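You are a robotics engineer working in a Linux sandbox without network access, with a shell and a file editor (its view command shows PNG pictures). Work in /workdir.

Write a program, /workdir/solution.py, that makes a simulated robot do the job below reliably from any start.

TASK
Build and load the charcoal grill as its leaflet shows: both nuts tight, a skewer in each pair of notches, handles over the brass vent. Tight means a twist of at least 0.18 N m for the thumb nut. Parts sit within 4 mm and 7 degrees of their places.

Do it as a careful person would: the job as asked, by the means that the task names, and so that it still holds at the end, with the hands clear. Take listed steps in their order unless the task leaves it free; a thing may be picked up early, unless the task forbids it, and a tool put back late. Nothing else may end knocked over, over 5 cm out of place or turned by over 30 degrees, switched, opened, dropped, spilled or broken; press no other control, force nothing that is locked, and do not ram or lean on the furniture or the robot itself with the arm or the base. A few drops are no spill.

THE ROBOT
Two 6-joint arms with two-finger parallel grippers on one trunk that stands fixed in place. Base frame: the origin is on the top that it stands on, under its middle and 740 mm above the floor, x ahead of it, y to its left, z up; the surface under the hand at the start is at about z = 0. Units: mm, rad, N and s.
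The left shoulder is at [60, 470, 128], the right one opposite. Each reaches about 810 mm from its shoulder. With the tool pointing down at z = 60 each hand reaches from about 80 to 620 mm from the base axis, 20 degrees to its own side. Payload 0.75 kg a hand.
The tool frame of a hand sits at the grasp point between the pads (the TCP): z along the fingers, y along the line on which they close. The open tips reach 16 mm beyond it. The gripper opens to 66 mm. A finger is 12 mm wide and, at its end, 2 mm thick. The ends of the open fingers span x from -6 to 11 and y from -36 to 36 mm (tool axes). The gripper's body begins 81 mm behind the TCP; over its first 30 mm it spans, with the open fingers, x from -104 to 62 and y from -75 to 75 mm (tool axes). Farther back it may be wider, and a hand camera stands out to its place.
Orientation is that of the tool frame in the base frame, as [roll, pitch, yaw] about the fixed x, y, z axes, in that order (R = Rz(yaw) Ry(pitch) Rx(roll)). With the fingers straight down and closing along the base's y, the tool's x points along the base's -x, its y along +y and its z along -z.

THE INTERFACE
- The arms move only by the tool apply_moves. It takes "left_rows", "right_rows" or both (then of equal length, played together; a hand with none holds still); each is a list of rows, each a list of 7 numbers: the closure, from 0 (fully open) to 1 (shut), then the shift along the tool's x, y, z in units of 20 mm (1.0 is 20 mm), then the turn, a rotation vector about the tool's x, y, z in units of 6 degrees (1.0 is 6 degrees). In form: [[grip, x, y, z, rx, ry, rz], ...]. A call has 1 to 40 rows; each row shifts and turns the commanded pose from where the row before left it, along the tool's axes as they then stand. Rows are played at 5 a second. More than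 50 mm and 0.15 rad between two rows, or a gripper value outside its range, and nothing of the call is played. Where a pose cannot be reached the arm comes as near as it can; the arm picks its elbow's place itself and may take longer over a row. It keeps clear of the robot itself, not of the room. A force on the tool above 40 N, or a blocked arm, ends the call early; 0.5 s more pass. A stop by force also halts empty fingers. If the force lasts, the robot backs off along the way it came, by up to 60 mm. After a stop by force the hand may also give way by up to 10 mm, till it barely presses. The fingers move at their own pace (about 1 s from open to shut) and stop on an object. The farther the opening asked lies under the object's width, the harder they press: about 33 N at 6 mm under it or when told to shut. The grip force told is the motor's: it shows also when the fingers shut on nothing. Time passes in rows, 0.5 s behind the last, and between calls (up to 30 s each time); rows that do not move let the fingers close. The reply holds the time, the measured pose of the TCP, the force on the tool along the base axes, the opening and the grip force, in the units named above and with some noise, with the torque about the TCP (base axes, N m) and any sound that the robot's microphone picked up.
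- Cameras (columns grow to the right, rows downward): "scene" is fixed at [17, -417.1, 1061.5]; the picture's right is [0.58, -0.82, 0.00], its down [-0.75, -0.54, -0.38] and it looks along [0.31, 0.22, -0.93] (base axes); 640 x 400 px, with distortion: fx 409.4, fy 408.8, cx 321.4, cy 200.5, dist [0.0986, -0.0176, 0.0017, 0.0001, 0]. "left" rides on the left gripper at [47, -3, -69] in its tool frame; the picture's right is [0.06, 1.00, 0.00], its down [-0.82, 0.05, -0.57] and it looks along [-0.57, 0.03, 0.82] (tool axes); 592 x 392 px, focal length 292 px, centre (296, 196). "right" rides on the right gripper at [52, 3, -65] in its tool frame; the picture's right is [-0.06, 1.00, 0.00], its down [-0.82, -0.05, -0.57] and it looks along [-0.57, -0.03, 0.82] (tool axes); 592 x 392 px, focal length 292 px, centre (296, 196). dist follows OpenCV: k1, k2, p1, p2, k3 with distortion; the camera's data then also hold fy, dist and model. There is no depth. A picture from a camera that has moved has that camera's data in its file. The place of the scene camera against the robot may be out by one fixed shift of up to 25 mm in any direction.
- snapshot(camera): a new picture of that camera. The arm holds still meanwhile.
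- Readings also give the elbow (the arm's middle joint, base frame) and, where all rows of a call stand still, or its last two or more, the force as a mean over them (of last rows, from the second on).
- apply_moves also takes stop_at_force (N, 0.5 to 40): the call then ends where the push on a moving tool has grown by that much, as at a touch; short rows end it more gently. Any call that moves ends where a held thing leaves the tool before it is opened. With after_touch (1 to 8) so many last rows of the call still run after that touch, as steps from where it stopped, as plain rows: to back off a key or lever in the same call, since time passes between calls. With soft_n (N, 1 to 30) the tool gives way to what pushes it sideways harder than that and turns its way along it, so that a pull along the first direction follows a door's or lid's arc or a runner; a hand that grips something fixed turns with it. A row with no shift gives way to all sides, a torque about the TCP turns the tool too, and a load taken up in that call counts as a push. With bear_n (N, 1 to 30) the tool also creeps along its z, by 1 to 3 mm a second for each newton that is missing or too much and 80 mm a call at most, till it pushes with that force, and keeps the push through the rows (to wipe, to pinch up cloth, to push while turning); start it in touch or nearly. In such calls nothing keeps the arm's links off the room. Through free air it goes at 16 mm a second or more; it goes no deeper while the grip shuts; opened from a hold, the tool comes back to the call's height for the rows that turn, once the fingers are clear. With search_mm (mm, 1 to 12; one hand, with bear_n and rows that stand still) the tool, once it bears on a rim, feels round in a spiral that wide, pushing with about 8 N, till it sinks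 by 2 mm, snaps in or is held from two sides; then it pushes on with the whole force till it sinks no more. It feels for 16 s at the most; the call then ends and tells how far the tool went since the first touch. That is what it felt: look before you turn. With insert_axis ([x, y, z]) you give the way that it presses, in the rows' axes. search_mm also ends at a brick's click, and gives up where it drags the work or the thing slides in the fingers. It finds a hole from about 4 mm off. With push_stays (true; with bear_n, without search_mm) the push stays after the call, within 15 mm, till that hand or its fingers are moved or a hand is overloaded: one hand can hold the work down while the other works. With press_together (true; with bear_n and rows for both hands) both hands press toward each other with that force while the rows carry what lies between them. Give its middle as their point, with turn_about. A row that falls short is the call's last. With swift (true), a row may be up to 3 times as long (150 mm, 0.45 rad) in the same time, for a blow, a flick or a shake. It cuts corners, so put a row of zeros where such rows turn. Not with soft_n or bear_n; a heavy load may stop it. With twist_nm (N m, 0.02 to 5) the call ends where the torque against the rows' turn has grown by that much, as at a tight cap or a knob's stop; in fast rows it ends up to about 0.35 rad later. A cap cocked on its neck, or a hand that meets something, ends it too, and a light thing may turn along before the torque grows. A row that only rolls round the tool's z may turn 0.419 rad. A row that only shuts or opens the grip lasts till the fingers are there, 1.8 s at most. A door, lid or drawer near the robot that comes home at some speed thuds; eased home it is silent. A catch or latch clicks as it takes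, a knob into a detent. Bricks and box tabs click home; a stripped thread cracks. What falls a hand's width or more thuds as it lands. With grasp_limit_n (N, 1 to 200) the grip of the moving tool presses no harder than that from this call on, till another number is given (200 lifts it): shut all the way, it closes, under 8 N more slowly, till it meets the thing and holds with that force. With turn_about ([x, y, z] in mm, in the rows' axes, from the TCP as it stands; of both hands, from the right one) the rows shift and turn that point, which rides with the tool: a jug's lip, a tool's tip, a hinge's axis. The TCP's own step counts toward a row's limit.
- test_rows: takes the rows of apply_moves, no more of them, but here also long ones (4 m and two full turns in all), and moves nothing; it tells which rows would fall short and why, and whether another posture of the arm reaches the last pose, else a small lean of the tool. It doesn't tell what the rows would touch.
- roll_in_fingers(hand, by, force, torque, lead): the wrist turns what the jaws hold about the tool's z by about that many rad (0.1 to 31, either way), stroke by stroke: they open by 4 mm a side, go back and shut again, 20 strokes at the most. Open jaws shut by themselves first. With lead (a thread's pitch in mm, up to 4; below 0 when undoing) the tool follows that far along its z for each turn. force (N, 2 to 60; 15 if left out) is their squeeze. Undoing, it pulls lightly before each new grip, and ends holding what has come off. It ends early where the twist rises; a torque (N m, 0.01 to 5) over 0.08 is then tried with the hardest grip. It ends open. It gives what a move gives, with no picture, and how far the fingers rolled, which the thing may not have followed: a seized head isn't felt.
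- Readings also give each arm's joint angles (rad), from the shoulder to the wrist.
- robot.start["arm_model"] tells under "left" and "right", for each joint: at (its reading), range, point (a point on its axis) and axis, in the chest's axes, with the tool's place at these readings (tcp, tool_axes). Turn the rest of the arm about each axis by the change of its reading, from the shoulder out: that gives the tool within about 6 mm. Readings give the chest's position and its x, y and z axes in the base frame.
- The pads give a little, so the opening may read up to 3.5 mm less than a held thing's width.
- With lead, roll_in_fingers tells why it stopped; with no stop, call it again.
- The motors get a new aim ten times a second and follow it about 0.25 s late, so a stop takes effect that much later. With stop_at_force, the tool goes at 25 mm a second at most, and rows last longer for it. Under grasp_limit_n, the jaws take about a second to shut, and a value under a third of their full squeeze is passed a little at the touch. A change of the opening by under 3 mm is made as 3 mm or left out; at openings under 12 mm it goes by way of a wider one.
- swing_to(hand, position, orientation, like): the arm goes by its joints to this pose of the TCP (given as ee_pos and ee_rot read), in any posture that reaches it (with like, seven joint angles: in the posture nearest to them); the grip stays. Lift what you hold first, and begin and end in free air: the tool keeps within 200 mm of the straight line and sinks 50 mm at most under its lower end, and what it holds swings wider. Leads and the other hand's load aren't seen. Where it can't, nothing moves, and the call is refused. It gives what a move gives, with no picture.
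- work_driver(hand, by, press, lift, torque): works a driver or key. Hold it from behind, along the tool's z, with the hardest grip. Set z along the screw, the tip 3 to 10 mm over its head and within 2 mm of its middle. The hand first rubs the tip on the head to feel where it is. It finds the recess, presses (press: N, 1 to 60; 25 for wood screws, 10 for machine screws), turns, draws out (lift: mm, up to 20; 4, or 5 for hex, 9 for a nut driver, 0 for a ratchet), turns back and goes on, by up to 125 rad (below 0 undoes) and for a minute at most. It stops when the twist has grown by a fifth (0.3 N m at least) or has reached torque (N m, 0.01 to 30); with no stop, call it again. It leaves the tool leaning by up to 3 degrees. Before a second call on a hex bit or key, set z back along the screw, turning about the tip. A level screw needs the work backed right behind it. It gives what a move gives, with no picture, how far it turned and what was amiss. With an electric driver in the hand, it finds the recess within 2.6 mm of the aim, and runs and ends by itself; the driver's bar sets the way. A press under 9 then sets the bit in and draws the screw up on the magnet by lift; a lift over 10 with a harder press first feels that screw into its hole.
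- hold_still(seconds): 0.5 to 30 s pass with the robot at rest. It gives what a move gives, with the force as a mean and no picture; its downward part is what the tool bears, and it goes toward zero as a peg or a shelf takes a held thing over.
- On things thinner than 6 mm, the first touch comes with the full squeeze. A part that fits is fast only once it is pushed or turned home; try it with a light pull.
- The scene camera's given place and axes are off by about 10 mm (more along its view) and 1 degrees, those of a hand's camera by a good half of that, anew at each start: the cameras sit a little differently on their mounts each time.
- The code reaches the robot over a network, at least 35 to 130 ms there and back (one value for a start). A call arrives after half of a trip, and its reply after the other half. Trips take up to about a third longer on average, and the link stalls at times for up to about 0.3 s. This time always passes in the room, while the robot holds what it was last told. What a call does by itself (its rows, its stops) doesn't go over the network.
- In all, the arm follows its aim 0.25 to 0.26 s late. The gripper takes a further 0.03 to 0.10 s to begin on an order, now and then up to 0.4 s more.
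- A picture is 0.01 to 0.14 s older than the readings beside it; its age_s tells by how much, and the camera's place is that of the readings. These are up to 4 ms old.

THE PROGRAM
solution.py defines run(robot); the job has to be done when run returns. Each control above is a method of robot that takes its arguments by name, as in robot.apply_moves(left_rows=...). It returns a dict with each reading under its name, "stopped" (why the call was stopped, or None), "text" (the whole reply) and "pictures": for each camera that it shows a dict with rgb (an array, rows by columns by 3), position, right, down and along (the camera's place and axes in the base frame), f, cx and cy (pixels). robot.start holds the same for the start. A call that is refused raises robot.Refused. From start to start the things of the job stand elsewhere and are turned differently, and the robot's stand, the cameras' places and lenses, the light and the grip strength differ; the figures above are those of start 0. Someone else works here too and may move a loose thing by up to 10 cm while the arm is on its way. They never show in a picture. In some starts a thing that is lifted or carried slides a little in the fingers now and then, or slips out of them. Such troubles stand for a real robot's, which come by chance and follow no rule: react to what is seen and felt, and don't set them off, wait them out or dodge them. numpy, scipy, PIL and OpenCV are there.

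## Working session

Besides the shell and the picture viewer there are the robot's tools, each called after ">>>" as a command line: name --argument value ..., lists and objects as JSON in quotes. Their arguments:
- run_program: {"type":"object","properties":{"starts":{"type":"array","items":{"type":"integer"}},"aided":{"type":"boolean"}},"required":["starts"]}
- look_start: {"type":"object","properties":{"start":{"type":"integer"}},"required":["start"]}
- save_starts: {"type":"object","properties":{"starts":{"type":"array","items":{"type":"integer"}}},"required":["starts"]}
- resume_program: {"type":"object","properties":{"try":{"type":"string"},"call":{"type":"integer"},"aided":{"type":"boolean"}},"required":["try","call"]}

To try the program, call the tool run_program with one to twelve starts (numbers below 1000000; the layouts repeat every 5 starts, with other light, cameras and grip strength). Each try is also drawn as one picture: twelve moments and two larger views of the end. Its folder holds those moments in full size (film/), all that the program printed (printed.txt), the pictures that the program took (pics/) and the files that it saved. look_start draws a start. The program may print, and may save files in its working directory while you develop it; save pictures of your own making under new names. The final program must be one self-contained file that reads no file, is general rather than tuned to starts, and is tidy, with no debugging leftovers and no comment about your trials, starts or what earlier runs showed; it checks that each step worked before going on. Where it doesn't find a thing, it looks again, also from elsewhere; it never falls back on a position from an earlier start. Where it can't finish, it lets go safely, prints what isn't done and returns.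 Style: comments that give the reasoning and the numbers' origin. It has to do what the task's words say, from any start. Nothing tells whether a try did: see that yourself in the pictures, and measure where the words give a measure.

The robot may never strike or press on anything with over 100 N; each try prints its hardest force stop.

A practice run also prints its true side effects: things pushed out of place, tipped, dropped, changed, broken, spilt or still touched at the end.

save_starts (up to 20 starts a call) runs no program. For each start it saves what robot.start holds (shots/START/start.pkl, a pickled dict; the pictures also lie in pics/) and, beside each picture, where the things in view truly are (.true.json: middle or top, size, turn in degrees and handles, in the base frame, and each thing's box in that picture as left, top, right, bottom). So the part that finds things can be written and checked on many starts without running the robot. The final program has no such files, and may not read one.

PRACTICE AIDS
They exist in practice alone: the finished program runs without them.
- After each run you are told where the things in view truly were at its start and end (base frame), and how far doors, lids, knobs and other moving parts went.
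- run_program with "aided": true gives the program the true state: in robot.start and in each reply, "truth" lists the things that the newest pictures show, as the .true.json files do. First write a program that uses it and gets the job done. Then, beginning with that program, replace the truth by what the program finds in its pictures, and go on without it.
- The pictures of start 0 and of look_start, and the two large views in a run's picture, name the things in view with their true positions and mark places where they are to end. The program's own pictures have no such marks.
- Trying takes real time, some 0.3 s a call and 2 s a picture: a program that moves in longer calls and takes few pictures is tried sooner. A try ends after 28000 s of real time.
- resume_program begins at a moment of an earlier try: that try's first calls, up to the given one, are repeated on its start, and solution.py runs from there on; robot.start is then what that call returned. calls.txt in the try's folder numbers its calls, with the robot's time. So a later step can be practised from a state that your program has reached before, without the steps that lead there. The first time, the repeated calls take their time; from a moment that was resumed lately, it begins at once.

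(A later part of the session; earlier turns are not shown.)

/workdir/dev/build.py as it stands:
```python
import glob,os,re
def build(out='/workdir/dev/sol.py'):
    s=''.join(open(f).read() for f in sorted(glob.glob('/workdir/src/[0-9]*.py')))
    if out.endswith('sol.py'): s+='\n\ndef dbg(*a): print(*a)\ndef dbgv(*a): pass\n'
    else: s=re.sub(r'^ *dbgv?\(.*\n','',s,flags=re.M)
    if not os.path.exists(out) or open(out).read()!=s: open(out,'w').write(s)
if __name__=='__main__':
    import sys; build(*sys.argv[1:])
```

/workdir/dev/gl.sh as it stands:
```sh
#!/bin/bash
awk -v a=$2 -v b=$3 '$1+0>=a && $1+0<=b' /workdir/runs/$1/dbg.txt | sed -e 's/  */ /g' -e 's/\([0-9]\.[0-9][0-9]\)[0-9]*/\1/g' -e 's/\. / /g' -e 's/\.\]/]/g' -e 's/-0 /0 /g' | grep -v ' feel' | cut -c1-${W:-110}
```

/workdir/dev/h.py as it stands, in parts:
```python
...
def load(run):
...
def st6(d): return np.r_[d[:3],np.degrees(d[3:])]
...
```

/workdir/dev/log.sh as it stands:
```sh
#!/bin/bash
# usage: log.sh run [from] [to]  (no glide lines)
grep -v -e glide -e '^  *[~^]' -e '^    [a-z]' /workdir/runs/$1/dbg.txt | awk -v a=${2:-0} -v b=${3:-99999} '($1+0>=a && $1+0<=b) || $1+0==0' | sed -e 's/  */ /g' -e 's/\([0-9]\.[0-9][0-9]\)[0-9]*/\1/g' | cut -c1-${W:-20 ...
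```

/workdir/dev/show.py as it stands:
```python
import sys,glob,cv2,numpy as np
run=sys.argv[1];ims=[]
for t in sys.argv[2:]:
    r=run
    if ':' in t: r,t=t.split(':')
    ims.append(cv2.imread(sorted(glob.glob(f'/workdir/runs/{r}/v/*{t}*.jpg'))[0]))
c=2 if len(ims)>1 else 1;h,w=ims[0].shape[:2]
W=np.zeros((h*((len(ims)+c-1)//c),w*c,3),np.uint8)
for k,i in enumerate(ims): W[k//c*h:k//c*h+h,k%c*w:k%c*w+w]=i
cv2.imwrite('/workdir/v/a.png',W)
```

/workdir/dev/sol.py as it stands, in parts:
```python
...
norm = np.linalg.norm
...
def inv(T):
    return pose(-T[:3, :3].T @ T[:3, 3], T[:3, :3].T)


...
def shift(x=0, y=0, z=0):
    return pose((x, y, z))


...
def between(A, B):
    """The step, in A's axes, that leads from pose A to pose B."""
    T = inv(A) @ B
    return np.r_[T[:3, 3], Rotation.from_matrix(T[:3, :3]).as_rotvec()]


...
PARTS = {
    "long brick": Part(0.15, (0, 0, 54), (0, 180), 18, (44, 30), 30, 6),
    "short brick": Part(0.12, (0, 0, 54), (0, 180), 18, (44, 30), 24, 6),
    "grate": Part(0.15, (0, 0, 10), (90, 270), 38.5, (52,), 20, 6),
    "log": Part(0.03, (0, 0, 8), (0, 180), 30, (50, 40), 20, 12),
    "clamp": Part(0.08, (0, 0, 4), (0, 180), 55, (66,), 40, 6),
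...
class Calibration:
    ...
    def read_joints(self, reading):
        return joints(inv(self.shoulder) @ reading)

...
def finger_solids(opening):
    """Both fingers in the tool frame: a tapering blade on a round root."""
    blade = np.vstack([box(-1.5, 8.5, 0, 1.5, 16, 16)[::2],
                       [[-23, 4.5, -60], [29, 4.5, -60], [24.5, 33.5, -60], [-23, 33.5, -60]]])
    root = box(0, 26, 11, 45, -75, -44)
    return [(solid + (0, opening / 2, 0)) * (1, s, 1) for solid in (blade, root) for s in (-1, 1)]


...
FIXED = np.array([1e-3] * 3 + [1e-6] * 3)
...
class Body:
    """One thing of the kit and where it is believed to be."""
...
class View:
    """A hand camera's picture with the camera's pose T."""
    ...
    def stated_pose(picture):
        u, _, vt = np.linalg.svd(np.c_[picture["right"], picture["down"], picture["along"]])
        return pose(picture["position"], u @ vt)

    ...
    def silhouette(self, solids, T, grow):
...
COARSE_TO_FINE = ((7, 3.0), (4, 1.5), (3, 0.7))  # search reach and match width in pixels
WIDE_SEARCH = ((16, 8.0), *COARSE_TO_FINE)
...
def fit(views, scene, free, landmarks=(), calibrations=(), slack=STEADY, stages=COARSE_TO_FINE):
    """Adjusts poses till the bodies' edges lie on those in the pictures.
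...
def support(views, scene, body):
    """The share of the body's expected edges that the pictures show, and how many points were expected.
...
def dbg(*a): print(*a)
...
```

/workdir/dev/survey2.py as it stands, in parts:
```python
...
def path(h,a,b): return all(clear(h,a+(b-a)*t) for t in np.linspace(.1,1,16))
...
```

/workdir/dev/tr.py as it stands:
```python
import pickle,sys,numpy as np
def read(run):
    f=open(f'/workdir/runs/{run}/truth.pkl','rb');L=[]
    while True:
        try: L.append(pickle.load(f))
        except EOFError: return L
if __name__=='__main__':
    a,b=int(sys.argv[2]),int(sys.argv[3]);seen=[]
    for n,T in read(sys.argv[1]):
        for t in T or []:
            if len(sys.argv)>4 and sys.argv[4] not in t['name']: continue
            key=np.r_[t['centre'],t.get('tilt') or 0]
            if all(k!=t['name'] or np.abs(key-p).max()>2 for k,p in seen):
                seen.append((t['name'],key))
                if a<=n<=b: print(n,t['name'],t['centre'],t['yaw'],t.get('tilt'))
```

```bash
cd /workdir && for s in 25 31 33 34; do echo == $s; grep -E "placed|led in| stud" runs/043_start$s/dbg.txt | sed -e 's/  */ /g' -e 's/\([0-9]\.[0-9][0-9]\)[0-9]*/\1/g' -e 's/\. / /g' -e 's/\.\]/]/g' | awk '/led in/{l=$0; sub(/.*led in/,"",l); sub(/ -?0 -?0 -?0 ?\]/,"]",l); next} {print $0, l}' | cut -c1-110; done
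```

```text
== 25
95 placed long brick [ 0.3 0.4 -1.2 -0.1 0.3 -0.2] 0.98  [ 0.8 -0.3 28.4]
143 placed long brick [-1.6 -0.8 -1.1 -0.7 -1 0.2] 0.94  [ 1.3 1.1 27.8]
194 placed long brick [ 0 -1.2 -1.1 -0.2 0.4 0.1] 0.93  [ 1.2 0.5 29.3]
268 placed long brick [-0.9 0.8 -1.1 1.5 -0.1 0.1] 0.97  [ 0.4 0.2 27.5]
314 placed short brick [-0.7 0.4 -1.3 -0.4 -0.4 0.1] 0.98  [-0.2 1.2 27.8]
360 placed short brick [ 0 -0.4 -1.5 -0 0.4 -0.2] 0.96  [-0.3 0 28.5]
392 placed grate [-1.1 0.2 -2 -0.1 -0.2 -0.3] 0.89  [ 1.1 -0.3 56.2]
457 placed log [ 5.5 -1 -1.4 4.7 0 -0.8] 0.85  [ 0.2 0.4 49.2]
461 placed log [ 5.6 -1 -1.5 5.2 -0 -0.6] 0.89  [ 0.2 0.4 49.2]
496 placed log [ 5.6 -0.2 -1 -0.4 -0.2 -0.2] 0.82  [ 0 0.5 48.7]
500 placed log [ 5.6 -0.1 -1 0.5 -0.2 -0.2] 0.86  [ 0 0.5 48.7]
556 placed log [-0.9 1.2 -2 -6.5 0.2 0.2] 0.85  [-0.6 -0.1 48.2]
560 placed log [-1.2 1.3 -1.8 -5.1 -0.6 0.1] 0.89  [-0.6 -0.1 48.2]
591 stud [-0.5 0.2 -0 ]  [-0.6 -0.1 48.2]
612 placed clamp [-0.1 0.2 0.1 -0.7 -0.3 -0 ] 0.88  [-0.3 -0.4 16.5]
645 stud [-0.3 -0.3 -0 ]  [-0.3 -0.4 16.5]
675 placed clamp [-0.7 0.4 -0.2 -0.7 -0 0 ] 0.90  [-0.1 0.3 13.3]
924 placed rest [-1.5 0.8 -0.4 -1.1 -0 -0.2] 0.87  [ 1 -0.7 10.8]
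960 placed rest [-0.7 0.7 -1.1 -0.2 0.2 0.1] 0.83  [ 0.7 -0.1 15.8]
989 placed skewer [-0.5 -0.1 -0.6 -6.2 0 0.3] 0.90  [ 0.5 -0.4 12.2]
1018 placed skewer [-0.8 0.7 -0.6 6.2 -0.2 0.2] 0.82  [-0.2 0.3 11.9]
1067 placed skewer [-2.4 0.3 -0.2 7.9 0.1 -0.1] 0.86  [ 0 -0.1 11.3]
1092 placed skewer [-0.9 1 -0.4 -0.9 -0.1 -0.3] 0.83  [ 0.1 0.4 11.4]
== 31
95 placed long brick [ 0.4 0.7 -1.7 -0.2 -0.1 -0.1] 0.98  [ 0.9 -0.2 27.7]
128 placed long brick [-0.9 -0 -1.7 0.3 -0.9 0.1] 0.97  [ 0.8 0.6 28.3]
176 placed long brick [-0.2 -0.6 -1.6 -0.1 0.3 -0.1] 0.97  [ 1.4 -0.1 28.8]
242 placed long brick [-1.8 -0.4 -1.5 -0.3 -0.3 0.1] 0.87  [ 0.3 -0.2 28.4]
289 placed short brick [ 0.5 -1.6 -1.4 -1.2 -0.8 0.3] 0.98  [ 0.6 0.1 28]
335 placed short brick [-0.1 1.2 -0.7 2 0.1 0.1] 0.84  [ 0.5 -0.1 28.8]
370 placed grate [-0.1 0.5 -1.7 -0.4 0 -0 ] 0.88  [ 0.8 -0 55.3]
404 placed log [ 0.2 0.5 -1.8 2 -0.3 -0 ] 0.94  [ 0.7 0.3 48.9]
489 placed log [-1.1 0.2 -1.3 2.5 0.4 0.1] 0.88  [ 0.2 -0.2 48.8]
521 placed log [-1.4 -1.7 -1.1 2.2 0.5 -0.6] 0.92  [ 0.1 0.2 49.2]
552 stud [-0.5 0.2 -0 ]  [ 0.1 0.2 49.2]
573 placed clamp [ 0.4 1.2 -0 -0.7 -0.4 0.2] 0.94  [-0 0.2 15.3]
605 stud [ 0.1 -1.3 0 ]  [-0 0.2 15.3]
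627 placed clamp [-0.6 -0.5 0.3 -0.6 -0.1 -0.2] 0.84  [-0.3 -0.1 14.4]
854 placed rest [-0.5 -0.5 -0.2 -3.2 0.2 -0 ] 0.87  [ 0 1.1 14.3]
886 placed rest [-1.4 0 -0.2 0 -0.3 -0.1] 0.80  [-0.3 -0.3 14.9]
912 placed skewer [-1.1 -1.2 -0.5 50.3 -0.1 -0 ] 0.82  [ 0.2 0.6 11.3]
938 placed skewer [-1.8 0.3 -0.2 9.4 0 0.2] 0.82  [-0.1 0.6 11.8]
963 placed skewer [-1.6 -0.3 -0.1 7.8 0.1 -0.1] 0.85  [ 0.1 -0.9 10.8]
989 placed skewer [-1.7 -0.2 -0.8 3.3 -0.3 0.2] 0.87  [-0.4 -0 12.1]
== 33
127 placed long brick [ 1.4 0.1 -2.3 0.4 0.1 0 ] 0.96  [ 0.9 -0.7 27.6]
174 placed long brick [ 0.7 -0.4 -1.8 -0 -0.4 0.2] 0.95  [ 0.2 0.1 27.9]
221 placed long brick [ 0.3 -0.4 -0.5 0.3 0.2 0.4] 1.0  [-0.5 -0.2 27.9]
268 placed long brick [ 0.2 -0.9 -1 0.6 -0.3 -0 ] 0.95  [-0.2 -0.3 28.4]
314 placed short brick [-0.6 -0.4 -1.1 -0.6 -0.3 0 ] 0.82  [ 0.3 1.5 27.7]
360 placed short brick [ 0.1 0.7 -1.5 0.4 -0.1 0.2] 0.88  [ 0.3 -1.1 28]
433 placed grate [ 0.4 0.1 -1.9 1.1 -0.7 -0.1] 0.93  [ 0.1 -0.1 56.3]
465 placed log [ 0.2 -0.7 -1.3 1.5 -0.2 -0.2] 0.87  [ 0.3 0.3 48.8]
494 placed log [-1 -0.4 -1.3 -3.2 -0.1 0.1] 0.87  [ 0.5 -0.2 48.7]
524 placed log [-0.8 -0.2 -0.6 -0.4 -0.1 0.9] 0.91  [-0 -0.5 48.8]
555 stud [ 0.1 -0.5 0 ]  [-0 -0.5 48.8]
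576 placed clamp [ 0.5 -0.4 0.6 -0.4 -0.1 -0 ] 0.88  [-0.4 -0.3 16.4]
607 stud [-0.6 0 -0 ]  [-0.4 -0.3 16.4]
627 placed clamp [-1 -0.7 0 -0.8 -0 -0.2] 0.89  [-0.2 -0.4 15.8]
843 placed rest [-0.6 -1.2 -0.5 -2.3 -0.2 0.2] 0.88  [ 0.4 -1.5 16]
874 placed rest [-0.9 -0.4 -0.4 2.6 -0.3 0.1] 0.81  [ 0.3 0.3 14.7]
903 placed skewer [-2 -0.8 0.1 11 0.2 0.1] 0.87  [ 0.3 0.3 11.8]
930 placed skewer [-0.3 -0.6 0.2 8.5 -0.1 -0.1] 0.84  [-0.4 -0.5 10.9]
958 placed skewer [-1.8 -1.1 -0.2 7.5 -0 -0.3] 0.81  [ 0.4 0.2 10]
987 placed skewer [-2.5 0.3 -0.2 7.2 0.1 -0.1] 0.86  [ 0 1.6 10.4]
== 34
160 placed long brick [ 0.1 -0.1 -0.6 0.1 0.4 0.1] 0.95  [ 0.7 -0.1 27.9]
207 placed long brick [-0.6 -0.2 -1.7 -0.1 -0.2 0 ] 0.96  [ 0.9 -0.1 27.6]
256 placed long brick [ 0.1 -0.1 -0.8 -0.2 0.5 0.1] 0.97  [ 0.2 -0.6 30.5]
303 placed long brick [-0.8 -0.7 -1.4 0.2 0.1 -0.1] 0.91  [ 1.1 0.3 29.4]
349 placed short brick [ 0.9 -0.2 -1.7 -1.4 0.4 -0.4] 0.93  [ 1.4 2.1 28.2]
395 placed short brick [-0.3 0.7 -1.2 1.9 0.1 -0.1] 0.94  [ 0.2 -0.4 27.7]
430 placed grate [-0.3 0.4 -1.9 0.2 -0.4 0 ] 0.79  [ 0.3 -0.2 54.7]
460 placed log [ 0.5 0.2 -0.8 -2.6 0.2 -0.6] 0.89  [ 0.1 0.1 49.4]
491 placed log [ 0.4 -0 0.3 7.1 0.1 0.2] 0.73  [-0.9 0.1 49.3]
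495 placed log [ 0.4 0.2 -1 0.2 0.1 0.3] 0.90  [-0.9 0.1 49.3]
535 placed log [-3.3 -0.7 0.2 4.8 -0.3 -0 ] 0.93  [-0.6 -0.1 49.1]
539 placed log [-3.7 -1.2 -0.7 4.2 0.8 -0.2] 0.92  [-0.6 -0.1 49.1]
635 stud [-0.2 -0.3 -0 ]  [-0.6 -0.1 49.1]
658 placed clamp [ 0.3 -0.2 0.2 -1.1 -0.2 -0.3] 0.85  [ 1.1 0.3 15.2]
689 stud [ 0.1 -0 -0 ]  [ 1.1 0.3 15.2]
710 placed clamp [-0.1 -1.3 0.1 -0.6 -0.1 -0.1] 0.95  [ 0.2 0.5 15.4]
1036 placed rest [-1.9 1.5 -0.5 4.7 -0.6 -0.1] 0.71  [ 0.2 -0.1 14.4]
1069 placed rest [-0.2 0.4 -1 -0.3 0.5 0.1] 0.75  [ 0.3 -0.4 16]
1096 placed skewer [-0.6 -2 -0.8 50.6 -0.9 -0.4] 0.80  [-0.1 0.2 11.6]
1122 placed skewer [ -0.8 -2.2 0.1 -82.1 0.5 -0.8] 0.86  [ 0.1 0 11.7]
1149 placed skewer [-1.2 -1 -0.2 6.6 -0 -0.1] 0.84  [ 0.2 -0.2 11.6]
1177 placed skewer [ -1.5 -0.5 0.1 -11.2 0.5 -1 ] 0.81  [-0.4 -0.4 11.4]
```

```bash
cd /workdir && dev/gl.sh 043_start25 426 461 | grep -v -e check -e sight; ls runs/043_start25/v | awk '$1>"0425" && $1<"0462"' | grep jpg | tr '\n' ' '; python dev/tr.py 043_start25 420 560 log
```

```text
426 grip right 50 [0 0] [0 0 8]
431 glide [0.9 0.1 1.5] [ 0.2 -0.3 -0.2] [ 1.5 3.9 -2 -0.7 4.3 4.3] [ 0 1 1 0 -1 -1]
432 glide [1.1 0.1 1.2] [ 0.1 -0.2 0.1] [ 1.3 1.2 1.8 0.4 0.6 -0.6] [ 1 1 1 0 -1 1]
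433 glide [0.7 0.4 0 ] [-0.1 0 0.1] [ 1.1 -3.9 7.3 -1.5 -4.5 -0.1] [0 1 1 0 -1 0]
434 gripped log 28.5
435 glide [-0.6 -0.4 0.2] [ 0 0 0] [-0.4 4.7 -7.9 -0.1 3.7 -0.6] [ 0 1 -1 0 1 -0]
436 hold log [ 0.6 -0.2 0 0.2 -0.7 0.5] 0.94 28.5
439 hold log [-0.3 0.1 0.2 0 0.4 -0.2] 0.76 28.5
440 glide [ 0.1 -0.4 0 ] [ 0 0 -0] [ 0.6 0.8 -0.9 0.5 -0.1 1 ] [ 1 1 1 -1 -1 1]
441 hold log [-4.9 0.7 3.6 -0.2 -3.9 0.7] 0.76 28.5
442 glide [ 0.4 0.9 -0.2] [ 0.2 -0.2 0.1] [-3.3 -3.2 3.3 5 0.1 -6.4] [-1 1 -1 1 1 -1]
443 glide [-1.3 -0.2 -1.6] [ 0 0.2 -0.1] [-1.4 -0.2 -5.4 -2.1 3.7 1.1] [0 1 1 0 -1 -1]
444 glide [0.3 0.4 0.7] [-0.2 0 -0.1] [ 1.1 0.6 1.8 -2.1 -0.8 2.6] [0 1 1 0 -1 -1]
444 led in [ 0.2 0.4 49.2 0 0 0 ]
445 glide [ 0.3 -0.1 -0.4] [-0.1 -0.1 0.1] [ 0.5 0.9 -2.4 0.5 4.3 -1.2] [ 1 1 1 -1 -1 0]
446 glide [-0.1 -0.7 -1.1] [-0.1 -0.2 0.4] [ 0.1 2 -6.6 1.5 7.5 -6.5] [ 0 1 1 1 -1 -1]
447 glide [-1.5 -0.4 -0.1] [ 0.1 0.2 -0.2] [-1.7 1.8 -2.7 -2 -1.7 3 ] [0 1 1 1 -1 -1]
448 glide [ 0.2 -0.1 2.1] [0 0 0.3] [ 1.1 3.6 3.2 -0.8 -6.7 -4.5] [-1 1 1 -1 -1 0]
448 lowered 0 0 5.10 [ 0.2 -0.1 5.1 0 0 0 ] 28.5
449 hold log [-0.5 -0.4 1 0 1.7 0.3] 0.75 28.5
451 glide [-0.2 0.1 1.1] [-0.2 -0.1 0.1] [-0.5 3.7 -0.5 -0.1 0.3 -2.7] [ 0 -1 -1 -1 1 1]
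457 grill [-0.1 -0.2 0 0 0 0 ] 0.80
457 placed log [ 5.5 -1 -1.4 4.7 0 -0.8] 0.85
461 grill [0 0 0 0 0 -0] 0.83
461 placed log [ 5.6 -1 -1.5 5.2 0 -0.6] 0.89
461 == STEP 8 log t 881.5 real 942 cpu 72
461 grip right 50 [0 0] [0 0 8]
0430_check.jpg 0436_hold.jpg 0439_hold.jpg 0441_hold.jpg 0449_hold.jpg 0457_placed0.jpg 0457_placed1.jpg 0457_placed2.jpg 0461_placed0.jpg 0461_placed1.jpg 0461_placed2.jpg 436 charcoal log [386.0, -33.0, 103.0] -1.0 0
439 charcoal log [249.0, -196.0, 135.0] -90.0 1
441 charcoal log [248.0, -195.0, 117.0] -90.0 0
449 charcoal log [254.0, -196.0, 62.0] -91.0 4
452 charcoal log [253.0, -196.0, 60.0] -91.0 0
470 charcoal log [482.0, -241.0, 106.0] 0.0 0
473 charcoal log [246.0, -83.0, 133.0] -90.0 1
475 charcoal log [248.0, -85.0, 116.0] -90.0 1
482 charcoal log [247.0, -85.0, 63.0] -91.0 3
488 charcoal log [253.0, -85.0, 62.0] -89.0 3
491 charcoal log [253.0, -86.0, 60.0] -90.0 0
509 charcoal log [496.0, -56.0, 13.0] -8.0 60
536 charcoal log [497.0, -56.0, 104.0] -1.0 56
539 charcoal log [249.0, -141.0, 133.0] 93.0 60
541 charcoal log [249.0, -141.0, 117.0] 92.0 60
548 charcoal log [249.0, -141.0, 65.0] 92.0 60
551 charcoal log [249.0, -141.0, 60.0] 90.0 60
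```

```bash
cd /workdir && python dev/show.py 043_start25 0436_hold 0439_hold 0441_hold 0449_hold
```

```text
(no output)
```

View /workdir/v/a.png

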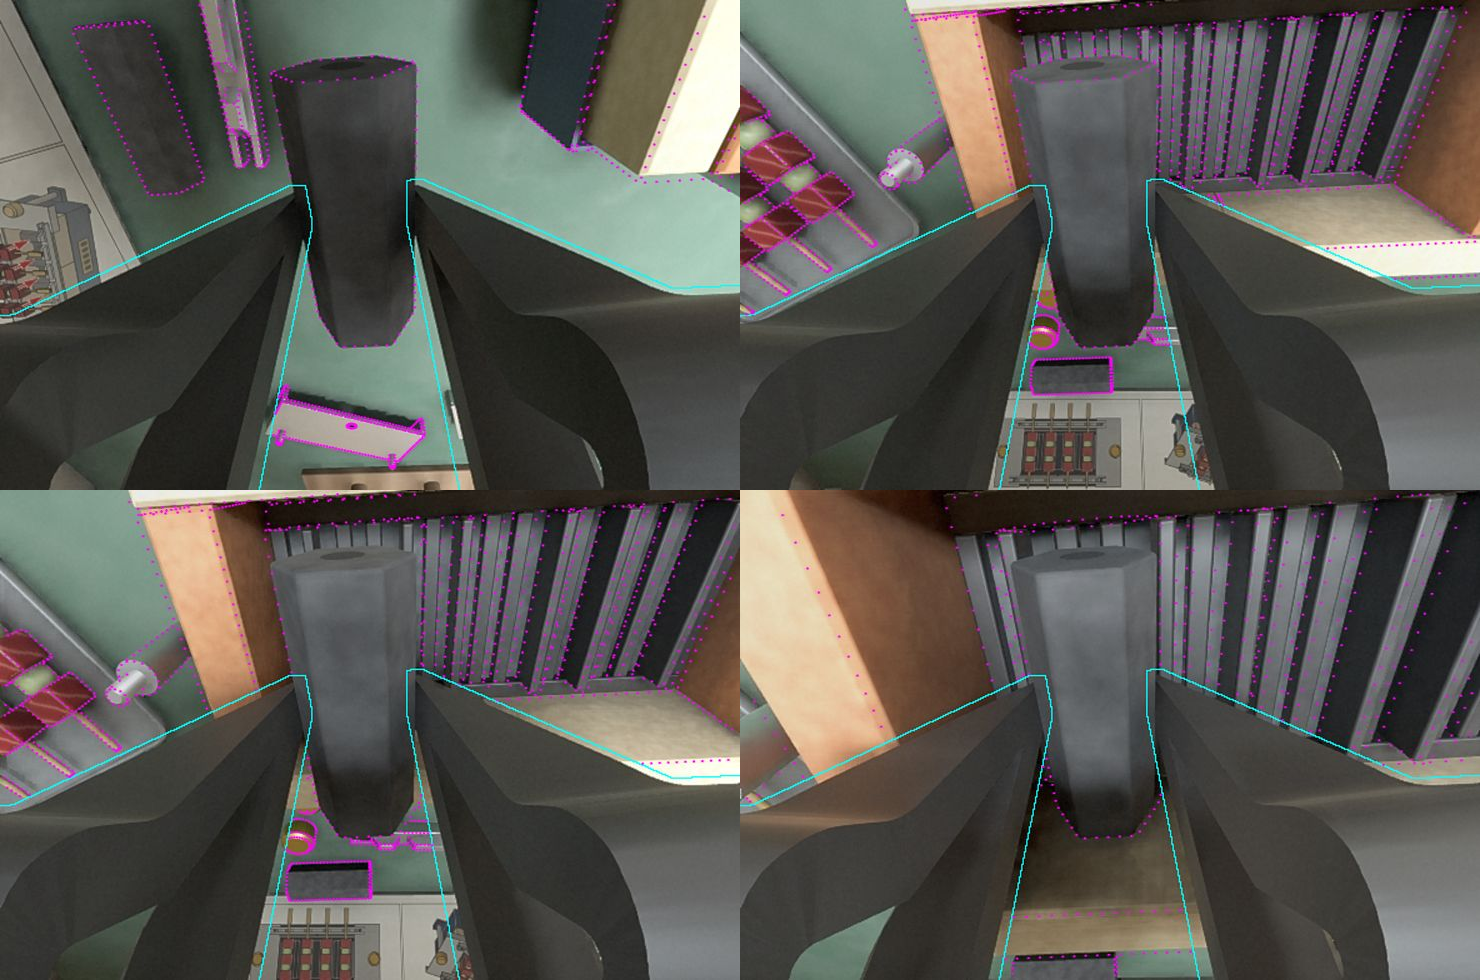

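```bash
cd /workdir && cat > dev/holdset.py <<'E'
from h import *
import glob
def index(run):
    job=pickle.load(open(sorted(glob.glob(f'/workdir/runs/{run}/state*.pkl'))[0],'rb'))[0];P=[]
    for f in sorted(glob.glob(f'/workdir/runs/{run}/pics/*.png')):
        h=os.path.basename(f)[:-4].split('_')[1]
        if h=='scene': continue
        p=json.load(open(f[:-3]+'json'));c=getattr(job,h).calibration
        P.append((c.read_joints(View.stated_pose(p)@inv(c.mount)),f,p,c))
    return job,P
def getview(P,D,opening):
    q,f,p,c=min(P,key=lambda b:norm(b[0]-D['q']))
    if norm(q-D['q'])>1e-3: return None
    p=dict(p);p['rgb']=cv2.imread(f)[...,::-1].copy();v=View(p,c);v.mask=v.silhouette(finger_solids(opening),c.tool(v.q),4);return v
def pairs(run):
    job,P=index(run);prev=None
    L={int(l.split()[0]):l for l in open(f'/workdir/runs/{run}/dbg.txt') if '  hold ' in l}
    for f in sorted(glob.glob(f'/workdir/runs/{run}/v/*.pkl')):
        if 'hold' not in f:
            prev=None;continue
        D=pickle.load(open(f,'rb'));l=L[D['n']];kind=l.split('hold ')[1].split(' [')[0]
        v=getview(P,D,float(l.split()[-1]))
        if v is None: continue
        B=[Body(*b) for b in D['B']];tool=v.calibration.tool(v.q)
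        b=min((b for b in B if b.kind==kind),key=lambda b:norm((b.T@shift(*PARTS[kind].tips)-tool)[:3,3]))
        new=inv(tool)@b.T
        if prev is not None: yield D['n'],v,B,b,tool,prev,float(l.split()[-2])
        else: prev=new
E
cat > dev/t1.py <<'E'
from holdset import *
np.set_printoptions(precision=1)
for s in sys.argv[1:]:
  for n,v,B,b,tool,prev,sh in pairs('043_start'+s):
    roll = {"skewer": 0.1, "clamp": 0.04}.get(b.kind, 0.015)
    spread = (np.abs(prev[:3, :3].T) @ np.array([[3, 0.7, 3], [roll, 0.06, 0.015]]).T).T.ravel()
    R=[]
    for st in (COARSE_TO_FINE[1:],COARSE_TO_FINE,WIDE_SEARCH):
        b.T=tool@prev;fit([v],B,{b:spread},slack=FIXED,stages=st);m=shift(*b.shape.centre)
        R.append((st6(between(tool@prev@m,b.T@m)),support([v],B,b)[0]))
    if max(norm(r[0]-R[0][0]) for r in R)>1 or norm(R[0][0])>3: print(s,n,b.kind,*[f'{r[0][[0,2,4]]} {r[1]:.2f} |' for r in R])
E
cd dev; python t1.py 25 29 31 > /tmp/a & python t1.py 32 33 34 > /tmp/b; wait; cat /tmp/a /tmp/b; ls ../runs/043_start25/pics | wc -l
```

```text
25 251 long brick [ 1.3 -1.3  1.8] 0.73 | [ 6.2 -1.2  1.6] 0.68 | [ 6.2 -1.2  1.6] 0.68 |
25 253 long brick [ 1.2 -1.2  1.8] 0.74 | [ 1.2 -1.2  1.8] 0.73 | [-1.7 -1.2  1.9] 0.94 |
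25 260 long brick [ 2.7 -1.2  1.8] 0.81 | [ 2.8 -1.2  1.8] 0.78 | [ 5.5 -1.2  1.6] 0.72 |
25 441 log [-0.   0.2  0.2] 0.76 | [-0.   0.2  0.2] 0.76 | [-0.   1.5  2.9] 0.67 |
25 475 log [-0.   0.3  0.3] 0.61 | [-0.1  0.6  0.7] 0.66 | [-0.1  1.9  3.3] 0.60 |
25 869 rest [ 0.2 -0.4  0.3] 0.42 | [ 0.6 -0.9  0.4] 0.42 | [ 0.7 -1.5  0.7] 0.43 |
25 875 rest [ 0.3 -1.1  0.6] 0.56 | [ 0.6 -2.7  1.6] 0.59 | [ 0.7 -3.3  1.8] 0.59 |
25 896 rest [ 1.8  3.1 -0.6] 0.84 | [1.9 2.9 0.1] 0.83 | [1.9 2.9 0.1] 0.84 |
25 898 rest [ 0.9  1.4 -0.3] 0.82 | [1.3 1.3 1.1] 0.83 | [1.3 1.4 1.1] 0.83 |
25 916 rest [-0.1  0.7 -1.2] 0.75 | [0.3 1.  0.8] 0.79 | [1.3 1.  1.7] 0.77 |
25 952 rest [ 0.9 -1.1 -0.9] 0.76 | [ 0.9 -1.1 -1. ] 0.77 | [-0.2 -0.4 -1.9] 0.72 |
25 981 skewer [ 0.3 -0.2 -0.6] 0.70 | [ 0.3 -0.4 -0.1] 0.71 | [ 0.2 -0.4 -0.1] 0.71 |
29 162 long brick [ 0.1 -0.4  0.3] 0.49 | [ 9.3 -5.8  1.2] 0.75 | [ 9.3 -5.8  1.3] 0.75 |
29 164 long brick [-0.  -1.1  0.3] 0.38 | [ 0.3 -6.2  2. ] 0.96 | [ 2.  -6.2  2. ] 0.74 |
29 285 long brick [ 0.7 -1.2  0.3] 0.40 | [ 0.4 -1.   0.6] 0.39 | [ 0.1 -2.3  1.1] 0.34 |
31 208 long brick [ 0.3 -0.   0.3] 0.58 | [-6.5  1.8 -3.2] 0.95 | [-6.6  1.9 -3.2] 1.00 |
31 387 log [-0.  -0.1  0.1] 0.75 | [-0.  -0.1  0.1] 0.75 | [-0.3 -0.3 -0.7] 0.77 |
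31 481 log [ 0.1 -0.1  0.2] 0.71 | [ 0.1 -0.1  0.1] 0.75 | [0.3 0.9 0.5] 0.62 |
31 832 rest [ 1.1 -0.6 -0. ] 0.91 | [ 0.7 -0.7 -0.3] 0.88 | [-0.1 -0.1  0.7] 0.89 |
31 846 rest [ 0.9 -0.3 -0.6] 0.84 | [-0.3  0.1 -1.2] 0.82 | [-0.3  0.1 -1.2] 0.82 |
31 866 rest [-0.7  1.1  0.6] 0.96 | [ 0.5 -1.  -0.6] 0.95 | [ 0.6 -1.  -0.6] 0.93 |
31 878 rest [ 0.2 -0.3 -0.6] 0.89 | [-0.9  1.5  0.5] 0.92 | [-0.9  1.5  0.5] 0.92 |
31 898 skewer [-0.3  0.4  0.4] 0.89 | [-0.3  0.4  0.4] 0.89 | [-1.7  1.5  1. ] 0.86 |
31 900 skewer [-0.2  0.3  0.4] 0.86 | [-0.2  0.3  0.4] 0.86 | [-1.6  1.3  0.8] 0.85 |
31 904 skewer [-0.2  0.4  0.4] 0.87 | [-0.2  0.4  0.4] 0.87 | [-1.6  1.4  0.8] 0.80 |
31 975 skewer [-0.3  0.4  0.4] 0.76 | [-0.3  0.2  0.4] 0.76 | [-0.1 -0.2  0.2] 0.82 |
32 148 long brick [ 0.1  0.  -0.1] 0.91 | [ 0.1 -0.  -0.1] 0.89 | [ 1.1 -1.6 -2. ] 0.65 |
32 316 long brick [-1.1 -0.9 -0.3] 0.28 | [-1.1 -1.2 -0.2] 0.26 | [ 7.4 -5.7 10.6] 0.26 |
33 110 long brick [-0.2  0.2  0.3] 0.82 | [-0.5 -0.   0.8] 0.90 | [-1.4  0.7 -0.4] 0.91 |
33 119 long brick [-0.4 -0.4  0.2] 0.82 | [-0.5  1.   0.2] 0.97 | [-0.5  1.   0.2] 0.97 |
33 425 grate [-0.  -0.2  0. ] 0.71 | [-0.2 -0.2 -0. ] 0.72 | [-0.  -0.1 -0.1] 0.71 |
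33 457 log [-0.1  0.3 -0.2] 0.73 | [-0.   0.3 -0.2] 0.73 | [-1.4  2.4  2. ] 0.73 |
33 516 log [ 0.  -0.   0.2] 0.93 | [ 0.  -0.   0.3] 0.94 | [-0.   1.  -1.8] 0.91 |
33 822 rest [0.4 0.2 0.3] 0.89 | [0.6 0.  0.3] 0.90 | [-0.9  1.9  1.1] 0.92 |
33 855 rest [0.  0.5 0.3] 0.91 | [0.1 0.4 0.3] 0.92 | [-0.1  1.2  1. ] 0.94 |
33 866 rest [ 1.8 -2.2 -1.1] 0.81 | [ 1.  -0.7 -0.6] 0.86 | [ 1.  -0.8 -0.5] 0.87 |
33 886 skewer [-0.1  0.3  0.1] 0.87 | [-0.1  0.2  0.1] 0.87 | [-2.2  1.7  0.7] 0.85 |
33 888 skewer [-0.1  0.2  0.2] 0.81 | [-0.1  0.2  0.3] 0.82 | [-2.3  1.7  0.8] 0.84 |
33 895 skewer [0.1 0.  0.1] 0.86 | [0.1 0.  0.1] 0.85 | [-2.1  1.7  0.6] 0.83 |
33 915 skewer [-0.1  0.3  0.2] 0.88 | [-0.2  0.3  0.3] 0.88 | [-2.2  1.7  0.7] 0.87 |
33 922 skewer [-0.   0.2  0.2] 0.79 | [-0.1  0.2  0.3] 0.82 | [-2.2  1.7  0.8] 0.86 |
33 942 skewer [0.  0.1 0.1] 0.87 | [-0.   0.1  0.2] 0.87 | [-2.1  1.6  0.5] 0.86 |
33 944 skewer [0.  0.2 0. ] 0.84 | [0.  0.2 0. ] 0.84 | [-2.5  1.9  0.7] 0.80 |
33 950 skewer [ 0.1  0.1 -0.1] 0.76 | [ 0.1  0.1 -0.1] 0.77 | [-2.4  1.6  0.7] 0.87 |
33 971 skewer [-0.  0.  0.] 0.90 | [0. 0. 0.] 0.89 | [-2.1  1.4  0.6] 0.93 |
33 973 skewer [-0.1  0.1  0.3] 0.88 | [-0.1  0.1  0.3] 0.88 | [-2.2  1.5  0.7] 0.87 |
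33 979 skewer [-0.1  0.   0.2] 0.79 | [-0.1  0.1  0.2] 0.79 | [-2.2  1.6  0.7] 0.80 |
34 412 grate [ 0.  -0.1  0. ] 0.66 | [-0.1 -0.6 -0.3] 0.62 | [-0.1 -0.6 -0.4] 0.62 |
34 422 grate [-0.  -0.1 -0.1] 0.67 | [-0.1 -0.7 -0.4] 0.69 | [-0.1 -0.8 -0.5] 0.71 |
34 444 log [0.  0.1 0.7] 0.76 | [-0.1 -0.   0.3] 0.80 | [-0.4  0.1 -0.9] 0.76 |
34 446 log [0.1 0.6 1.6] 0.74 | [-0.3 -0.5 -0.7] 0.70 | [-0.3 -0.5 -0.7] 0.72 |
34 452 log [0.1 0.4 1.3] 0.63 | [-0.3 -0.1 -0.8] 0.56 | [-0.3 -0.1 -0.8] 0.54 |
34 474 log [0.1 0.4 1.4] 0.74 | [0.  0.  0.8] 0.67 | [-0.2 -0.3 -0.2] 0.69 |
34 483 log [0.1 0.2 1.3] 0.76 | [0.1 0.3 1.3] 0.81 | [-0.3  0.  -1.2] 0.71 |
34 509 log [-0.   0.1 -0.4] 0.92 | [-0.   0.1 -0.5] 0.92 | [ 0.5  2.3 -3.7] 0.79 |
34 517 log [ 0.1  0.3 -0.3] 0.71 | [ 0.1  0.3 -0.4] 0.71 | [ 1.   2.8 -3.8] 0.78 |
34 527 log [ 0.4  1.1 -3.6] 0.90 | [ 0.4  1.1 -3.6] 0.90 | [ 0.3  1.1 -3.6] 0.90 |
34 944 rest [ 2.  -1.6 -0.4] 0.87 | [ 2.1 -1.8 -0.5] 0.87 | [ 1.1 -2.2 -1.2] 0.88 |
34 961 rest [-1.1  2.6  1.5] 0.87 | [-1.2  2.7  1.5] 0.87 | [-1.2  2.7  1.5] 0.87 |
34 963 rest [-1.1  2.6  1.4] 0.91 | [-1.2  2.7  1.5] 0.91 | [-1.2  2.7  1.5] 0.91 |
34 1028 rest [-0.3  0.2 -0. ] 0.77 | [ 1.3  0.3 -0.1] 0.87 | [-1.   2.9  0.7] 0.87 |
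34 1048 rest [-0.9  1.3  0.7] 0.92 | [-0.8  1.3  0.7] 0.92 | [-1.9  2.   0.8] 0.92 |
34 1050 rest [-0.9  1.4  0.7] 0.93 | [-0.9  1.4  0.7] 0.92 | [-1.9  2.1  0.8] 0.92 |
34 1061 rest [ 0.2 -0.4 -0.8] 0.71 | [ 0.1 -0.4 -0.8] 0.72 | [-0.1 -0.8 -2.1] 0.63 |
34 1114 skewer [-0.2  0.4  0.1] 0.80 | [-1.1  1.7  1.4] 0.82 | [-1.   1.7  1.4] 0.82 |
34 1136 skewer [-0.2  0.1  0.4] 0.81 | [-0.2  0.1  0.4] 0.83 | [-1.6  1.   0.8] 0.80 |
34 1141 skewer [-0.2  0.1  0.4] 0.79 | [-0.2  0.1  0.4] 0.80 | [-1.5  0.9  0.7] 0.78 |
34 1169 skewer [-0.3 -0.1  0.6] 0.80 | [-0.3 -0.1  0.6] 0.82 | [-0.3 -0.1  0.6] 0.82 |
526
```

```bash
cd /workdir && grep -l "left the tool" runs/*/dbg.txt; for f in $(grep -l "left the tool" runs/*/dbg.txt); do echo == $f; grep -B2 -A1 "left the tool" $f | sed -e 's/  */ /g' | cut -c1-170; done | head -90
```

```text
runs/035_start25/dbg.txt
runs/035_start28/dbg.txt
runs/035_start29/dbg.txt
runs/038_start26/dbg.txt
runs/043_start25/dbg.txt
runs/043_start31/dbg.txt
== runs/035_start25/dbg.txt
116 glide [ 0.1 -0.1 1.4] [-0.1 -0. 0.3] [ 0.1 0. 5. 0.4 -7.5 -4.8] [ 0. 1. 1. 1. -1. -0.]
117 gripped long brick 17.3
118 !! apply_moves ['stopped in row 7 (right hand): the held thing left the tool; the commanded pose is now the measured one']
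118 TROUBLE the right arm was stopped: stopped in row 7 (right hand): the held thing left the tool; the commanded pose is now the measured one
119 TRUTH differs long brick [157. -15. 39.] yaw 4.0 tilt 17 80
--
 File "/workdir/dev/sol.py", line 835, in play
 raise Trouble(f"the {self.side} arm was stopped: {stopped}")
sol.Trouble: the right arm was stopped: stopped in row 7 (right hand): the held thing left the tool; the commanded pose is now the measured one

== runs/035_start28/dbg.txt
710 glide [ 0.3 -0.1 -1.5] [ 0. 0.2 -0.5] [ 0.5 -3.8 0.7 0.2 -1. 9.3] [ 0. 1. 1. 0. -1. -0.]
711 glide [ 0.1 -0.3 -1.5] [ 0. -0.2 -0.3] [ 0.4 2.5 -9.2 0.2 10.9 4.9] [ 0. 1. 1. 0. -1. -0.]
714 !! apply_moves ['stopped in row 4 (right hand): the held thing left the tool; the commanded pose is now the measured one']
714 stroke -1.6023013921674307 0.0 [-25.3 -1.5 17. ] stopped in row 4 (right hand): the held thing left the tool; the commanded pose is now the measured one
717 !! roll_in_fingers ['fingers rolled: 0.0', 'strokes: 0', 'stopped: the jaws are shut, and hold nothing']
== runs/035_start29/dbg.txt
298 glide [ 0.5 -0.7 -0.7] [ 0.2 -0.2 0.1] [ 0.3 -6.3 7.3 -0.6 -5.8 -1.7] [-1. 1. 1. -1. -1. -1.]
299 gripped short brick 17.3
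300 !! apply_moves ['stopped in row 7 (left hand): the held thing left the tool; the commanded pose is now the measured one']
300 TROUBLE the left arm was stopped: stopped in row 7 (left hand): the held thing left the tool; the commanded pose is now the measured one
301 TRUTH differs short brick [311. 121. 39.] yaw -21.0 tilt 1 75
--
 File "/workdir/dev/sol.py", line 835, in play
 raise Trouble(f"the {self.side} arm was stopped: {stopped}")
sol.Trouble: the left arm was stopped: stopped in row 7 (left hand): the held thing left the tool; the commanded pose is now the measured one

== runs/038_start26/dbg.txt
593 off 1.5 0 [ 3.8 -1.9 7.3] [ 3.8 -1.8 7.3] [ 3.8 -1.8 7.3] [ 3.7 -1.9 7.2] [ 3.6 -2. 7.1] 39.9 [([258.0, -36.0, 114.0], 41)]
594 glide [-3. -2.5 -5.5] [-0.7 -0.7 -0.4] [ -2.7 -2.9 -14.1 -2.1 0.3 4. ] [-1. -1. -1. 1. 1. -1.]
596 !! apply_moves ['stopped in row 3 (right hand): the held thing left the tool; the commanded pose is now the measured one']
596 TROUBLE the right arm was stopped: stopped in row 3 (right hand): the held thing left the tool; the commanded pose is now the measured one
599 Traceback (most recent call last):
--
 File "/workdir/dev/sol.py", line 835, in play
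 raise Trouble(f"the {self.side} arm was stopped: {stopped}")
sol.Trouble: the right arm was stopped: stopped in row 3 (right hand): the held thing left the tool; the commanded pose is now the measured one

== runs/043_start25/dbg.txt
221 glide [ 0.5 -0.1 -0.9] [-0.2 -0.1 0.1] [ 1.8 -3.7 3. -1.6 -3.2 0.9] [ 1. 1. 1. -1. -1. 1.]
222 gripped long brick 17.3
223 !! apply_moves ['stopped in row 6 (right hand): the held thing left the tool; the commanded pose is now the measured one']
223 TROUBLE a long brick slipped out of the fingers
--
506 glide [ 0.4 -0.6 1.5] [ 0.1 0. -0. ] [ 0.8 2.1 1. 1.1 -2.7 0.8] [ 0. 1. 1. 0. -1. -1.]
507 gripped log 28.5
508 !! apply_moves ['stopped in row 7 (right hand): the held thing left the tool; the commanded pose is now the measured one']
508 TROUBLE a log slipped out of the fingers
--
1024 glide [-0.5 -0.2 0.7] [-0. 0.1 0.1] [ 0.2 2.2 1.2 1.5 -5.8 -2.1] [-1. 1. 1. 0. -1. -1.]
1025 gripped skewer 7.4
1026 !! apply_moves ['stopped in row 8 (right hand): the held thing left the tool; the commanded pose is now the measured one']
1026 TROUBLE a skewer slipped out of the fingers
== runs/043_start31/dbg.txt
430 glide [0.1 0.5 2.6] [ 0.2 -0. -0. ] [-1. 2.6 3.7 1.5 -3.5 -0.5] [-0. 1. 1. -0. -1. 0.]
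431 glide [0.3 1.4 2.6] [ 0.2 -0.2 -0. ] [-1.1 -0.5 9.7 -1. -4.7 -0.4] [-0. 1. 1. -0. -1. 0.]
432 !! apply_moves ['stopped in row 3 (right hand): the held thing left the tool; the commanded pose is now the measured one']
432 gripped log 0.0
```

```bash
cd /workdir && for s in 31 32 33 34; do echo == $s; W=900 dev/log.sh 043_start$s 0 200 | grep -E "^[0-9]+ (survey|short brick|clamp|searching|refound)" | sed -e 's/array//g' -e 's/\. / /g' -e "s/'//g" -e 's/\.,//g' -e 's/\.\]/]/g'; done; dev/log.sh 043_start34 540 640 | grep -v -e hold | cut -c1-160
```

```text
== 31
65 short brick [(0.8, 0.57), (0.78, 0.56), (0.21, 0.39), (0.22, 0.39), (0.24, 0.37), (0.22, 0.33)]
65 clamp [(0.81, 0.51), (0.83, 0.48), (0.33, 0.28), (0.28, 0.25), (0.26, 0.25), (0.26, 0.25)]
65 survey 30 elbow room 122.62 [] [(case, ([ 285 -147 0]), 101, 0.86), (long brick, ([461 82 -0]), 174, 0.88), (long brick, ([188 80 -0]), 151, 0.82), (long brick, ([183 16 -0]), 6, 0.86), (long brick, ([366 131 -0]), 1, 0.79), (short brick, ([438 218 -0]), 158, 0.8), (short brick, ([161 185 -0]), 18, 0.82), (nut, ([ 411 -283 0]), 115, 0.91), (nut, ([ 405 -236 0]), -179, 0.9), (skewer, ([ 365 -426 3]), 5, 0.88), (skewer, ([ 361 -381 4]), 4, 0.88), (skewer, ([ 369 -472 3]), 5, 0.85), (skewer, ([ 372 -517 3]), 4, 0.84), (clamp, ([385 323 0]), 3, 0.84), (clamp, ([175 287 0]), 24, 0.79), (rest, ([401 -85 -0]), 101, 0.88), (rest, ([458 -60 0]), 91, 0.89), (grate, ([ 524 -398 -0]),
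190 searching [short brick] [438.4 217.7 -0 ]
190 short brick [(0.91, 0.63), (0.2, 0.45), (0.91, 0.37), (0.15, 0.34), (0.19, 0.26)]
190 refound short brick [438.3 217.9 -0.1] 158.21
== 32
65 short brick [(0.73, 0.44), (0.73, 0.41), (0.21, 0.34), (0.13, 0.3), (0.21, 0.29), (0.23, 0.27)]
65 clamp [(0.56, 0.46), (0.86, 0.37), (0.3, 0.32), (0.27, 0.31), (0.2, 0.27), (0.22, 0.24)]
65 clamp [(0.56, 0.46), (0.3, 0.32), (0.27, 0.31), (0.2, 0.27), (0.22, 0.24)]
97 clamp [(0.53, 0.52), (0.28, 0.36), (0.28, 0.34), (0.18, 0.29), (0.25, 0.28)]
130 clamp [(0.56, 0.53), (0.28, 0.35), (0.29, 0.34), (0.18, 0.29), (0.21, 0.29)]
130 survey 60 elbow room 135.59 [clamp] [(case, ([ 267 -140 0]), 83, 0.86), (long brick, ([444 47 -0]), 1, 0.91), (long brick, ([403 100 -0]), 175, 0.89), (long brick, ([253 41 -0]), 2, 0.93), (long brick, ([230 102 -0]), 167, 0.91), (short brick, ([227 152 -0]), 169, 0.9), (short brick, ([342 172 -0]), 157, 0.82), (nut, ([ 437 -346 0]), 127, 0.92), (nut, ([ 379 -301 0]), 139, 0.89), (skewer, ([ 292 -500 4]), 1, 0.9), (skewer, ([ 291 -455 4]), 1, 0.89), (skewer, ([ 288 -364 5]), 1, 0.88), (skewer, ([ 289 -409 4]), 1, 0.86), (clamp, ([586 130 0]), 32, 0.9), (rest, ([ 435 -165 -0]), 90, 0.89), (rest, ([ 380 -159 -0]), 83, 0.86), (grate, ([ 459 -472 -0]), 94, 0.92), (log, ([ 482 
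== 33
65 short brick [(0.75, 0.41), (0.39, 0.3), (0.57, 0.27), (0.08, 0.26), (0.26, 0.26), (0.25, 0.25)]
65 clamp [(0.72, 0.39), (0.56, 0.38), (0.24, 0.26), (0.29, 0.26), (0.2, 0.25), (0.26, 0.24)]
65 short brick [(0.08, 0.26), (0.73, 0.23), (0.08, 0.23), (0.17, 0.19), (0.08, 0.18)]
65 clamp [(0.6, 0.38), (0.24, 0.26), (0.3, 0.26), (0.2, 0.25), (0.29, 0.23)]
97 clamp [(0.63, 0.44), (0.33, 0.29), (0.28, 0.29), (0.24, 0.26), (0.2, 0.25)]
97 survey 45 elbow room 129.46 [] [(case, ([ 262 -143 0]), 108, 0.87), (long brick, ([423 65 -0]), 5, 0.88), (long brick, ([185 39 -0]), 176, 0.84), (long brick, ([372 123 -0]), 7, 0.81), (short brick, ([399 187 -0]), 5, 0.88), (nut, ([ 422 -263 0]), 140, 0.92), (nut, ([ 480 -277 0]), 84, 0.88), (skewer, ([ 332 -497 5]), -12, 0.89), (skewer, ([ 341 -453 4]), -12, 0.9), (skewer, ([ 351 -408 4]), -12, 0.89), (skewer, ([ 360 -363 4]), -12, 0.87), (clamp, ([279 246 0]), 8, 0.92), (rest, ([ 451 -103 0]), 99, 0.88), (rest, ([385 -79 -0]), 94, 0.86), (grate, ([ 533 -407 -0]), 83, 0.85), (log, ([ 498 -103 0]), 94, 0.93), (log, ([ 510 -189 0]), 98, 0.89), (log, ([496 -15 0]), 91, 0.9)
== 34
65 short brick [(0.43, 0.42), (0.64, 0.41), (0.47, 0.35), (0.27, 0.32), (0.22, 0.31), (0.38, 0.3)]
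65 clamp [(0.59, 0.5), (0.66, 0.5), (0.34, 0.32), (0.34, 0.31), (0.26, 0.3), (0.25, 0.3)]
65 short brick [(0.26, 0.28), (0.17, 0.22), (0.1, 0.22), (0.17, 0.22), (0.28, 0.2)]
65 clamp [(0.59, 0.5), (0.26, 0.3), (0.26, 0.3), (0.19, 0.28), (0.16, 0.25)]
97 short brick [(0.74, 0.62), (0.21, 0.42), (0.34, 0.36), (0.23, 0.26), (0.27, 0.25)]
97 clamp [(0.57, 0.55), (0.25, 0.34), (0.24, 0.33), (0.16, 0.31), (0.18, 0.28)]
97 clamp [(0.57, 0.55), (0.25, 0.34), (0.24, 0.33), (0.16, 0.31), (0.18, 0.28)]
130 clamp [(0.57, 0.56), (0.23, 0.34), (0.25, 0.33), (0.17, 0.31), (0.18, 0.28)]
130 survey 60 elbow room 113.39 [clamp] [(case, ([ 272 -159 0]), 82, 0.85), (long brick, ([289 47 -0]), 159, 0.93), (long brick, ([424 55 -0]), 1, 0.96), (long brick, ([172 137 0]), 170, 0.89), (short brick, ([486 149 -0]), -3, 0.89), (nut, ([ 399 -264 0]), 138, 0.94), (nut, ([ 379 -333 0]), 141, 0.91), (skewer, ([ 309 -498 4]), -2, 0.89), (skewer, ([ 312 -406 4]), -2, 0.87), (skewer, ([ 310 -452 4]), -2, 0.88), (clamp, ([525 246 0]), -19, 0.9), (rest, ([400 -94 -0]), 91, 0.88), (rest, ([441 -94 -0]), 89, 0.88), (grate, ([ 509 -461 -0]), 122, 0.91), (log, ([ 493 -138 0]), 88, 0.88), (log, ([493 -27 0]), 100, 0.92), (log, ([ 486 -268 0]), 81, 0.87), (long brick, ([421 110 -0.
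571 searching ['clamp'] None
571 clamp [(0.58, 0.46), (0.31, 0.28), (0.24, 0.27), (0.16, 0.25), (0.2, 0.24)]
604 searching ['clamp'] None
604 clamp [(0.6, 0.52), (0.35, 0.32), (0.26, 0.31), (0.18, 0.29), (0.22, 0.28)]
604 refound clamp [309.1 261.1 1.2] 161.65
604 grip left 66 [-0. 0.] [0. 0. 4.]
608 check clamp [ 0.4 -0.1 0. 0. -0. 0. ] [('clamp', 0.91, 141.0)]
611 gripped clamp 53.0
613 spot [140. 0.] 60
620 grip right 66 [15. 0.] [0. 0. 4.]
625 check clamp [ 0.2 0. 0. -0. -0. -0. ] [('clamp', 0.98, 172.0)]
629 gripped clamp 54.4
634 sight [-0.1 -0.4 -0. 0. -0. -0.1] (0.62, 71)
635 stud [-0.2 -0.3 -0. ]
```

```bash
cd /workdir && W=250 dev/log.sh 043_start31 177 184; ls runs/043_start31/v | grep -E "018[0-9].*jpg"; python dev/show.py 043_start31 0181_check
```

```text
181 check long brick [-0. -0.3 0. 0. 0. 0. ] [('long brick', 1.0, 66.0), ('short brick', 0.29, 65.0), ('rest', 0.81, 245.0), ('log', 0.72, 44.0)]
184 TRUTH differs short brick [437. 221. 39.] yaw -21.0 tilt 0 279
0181_check.jpg
```

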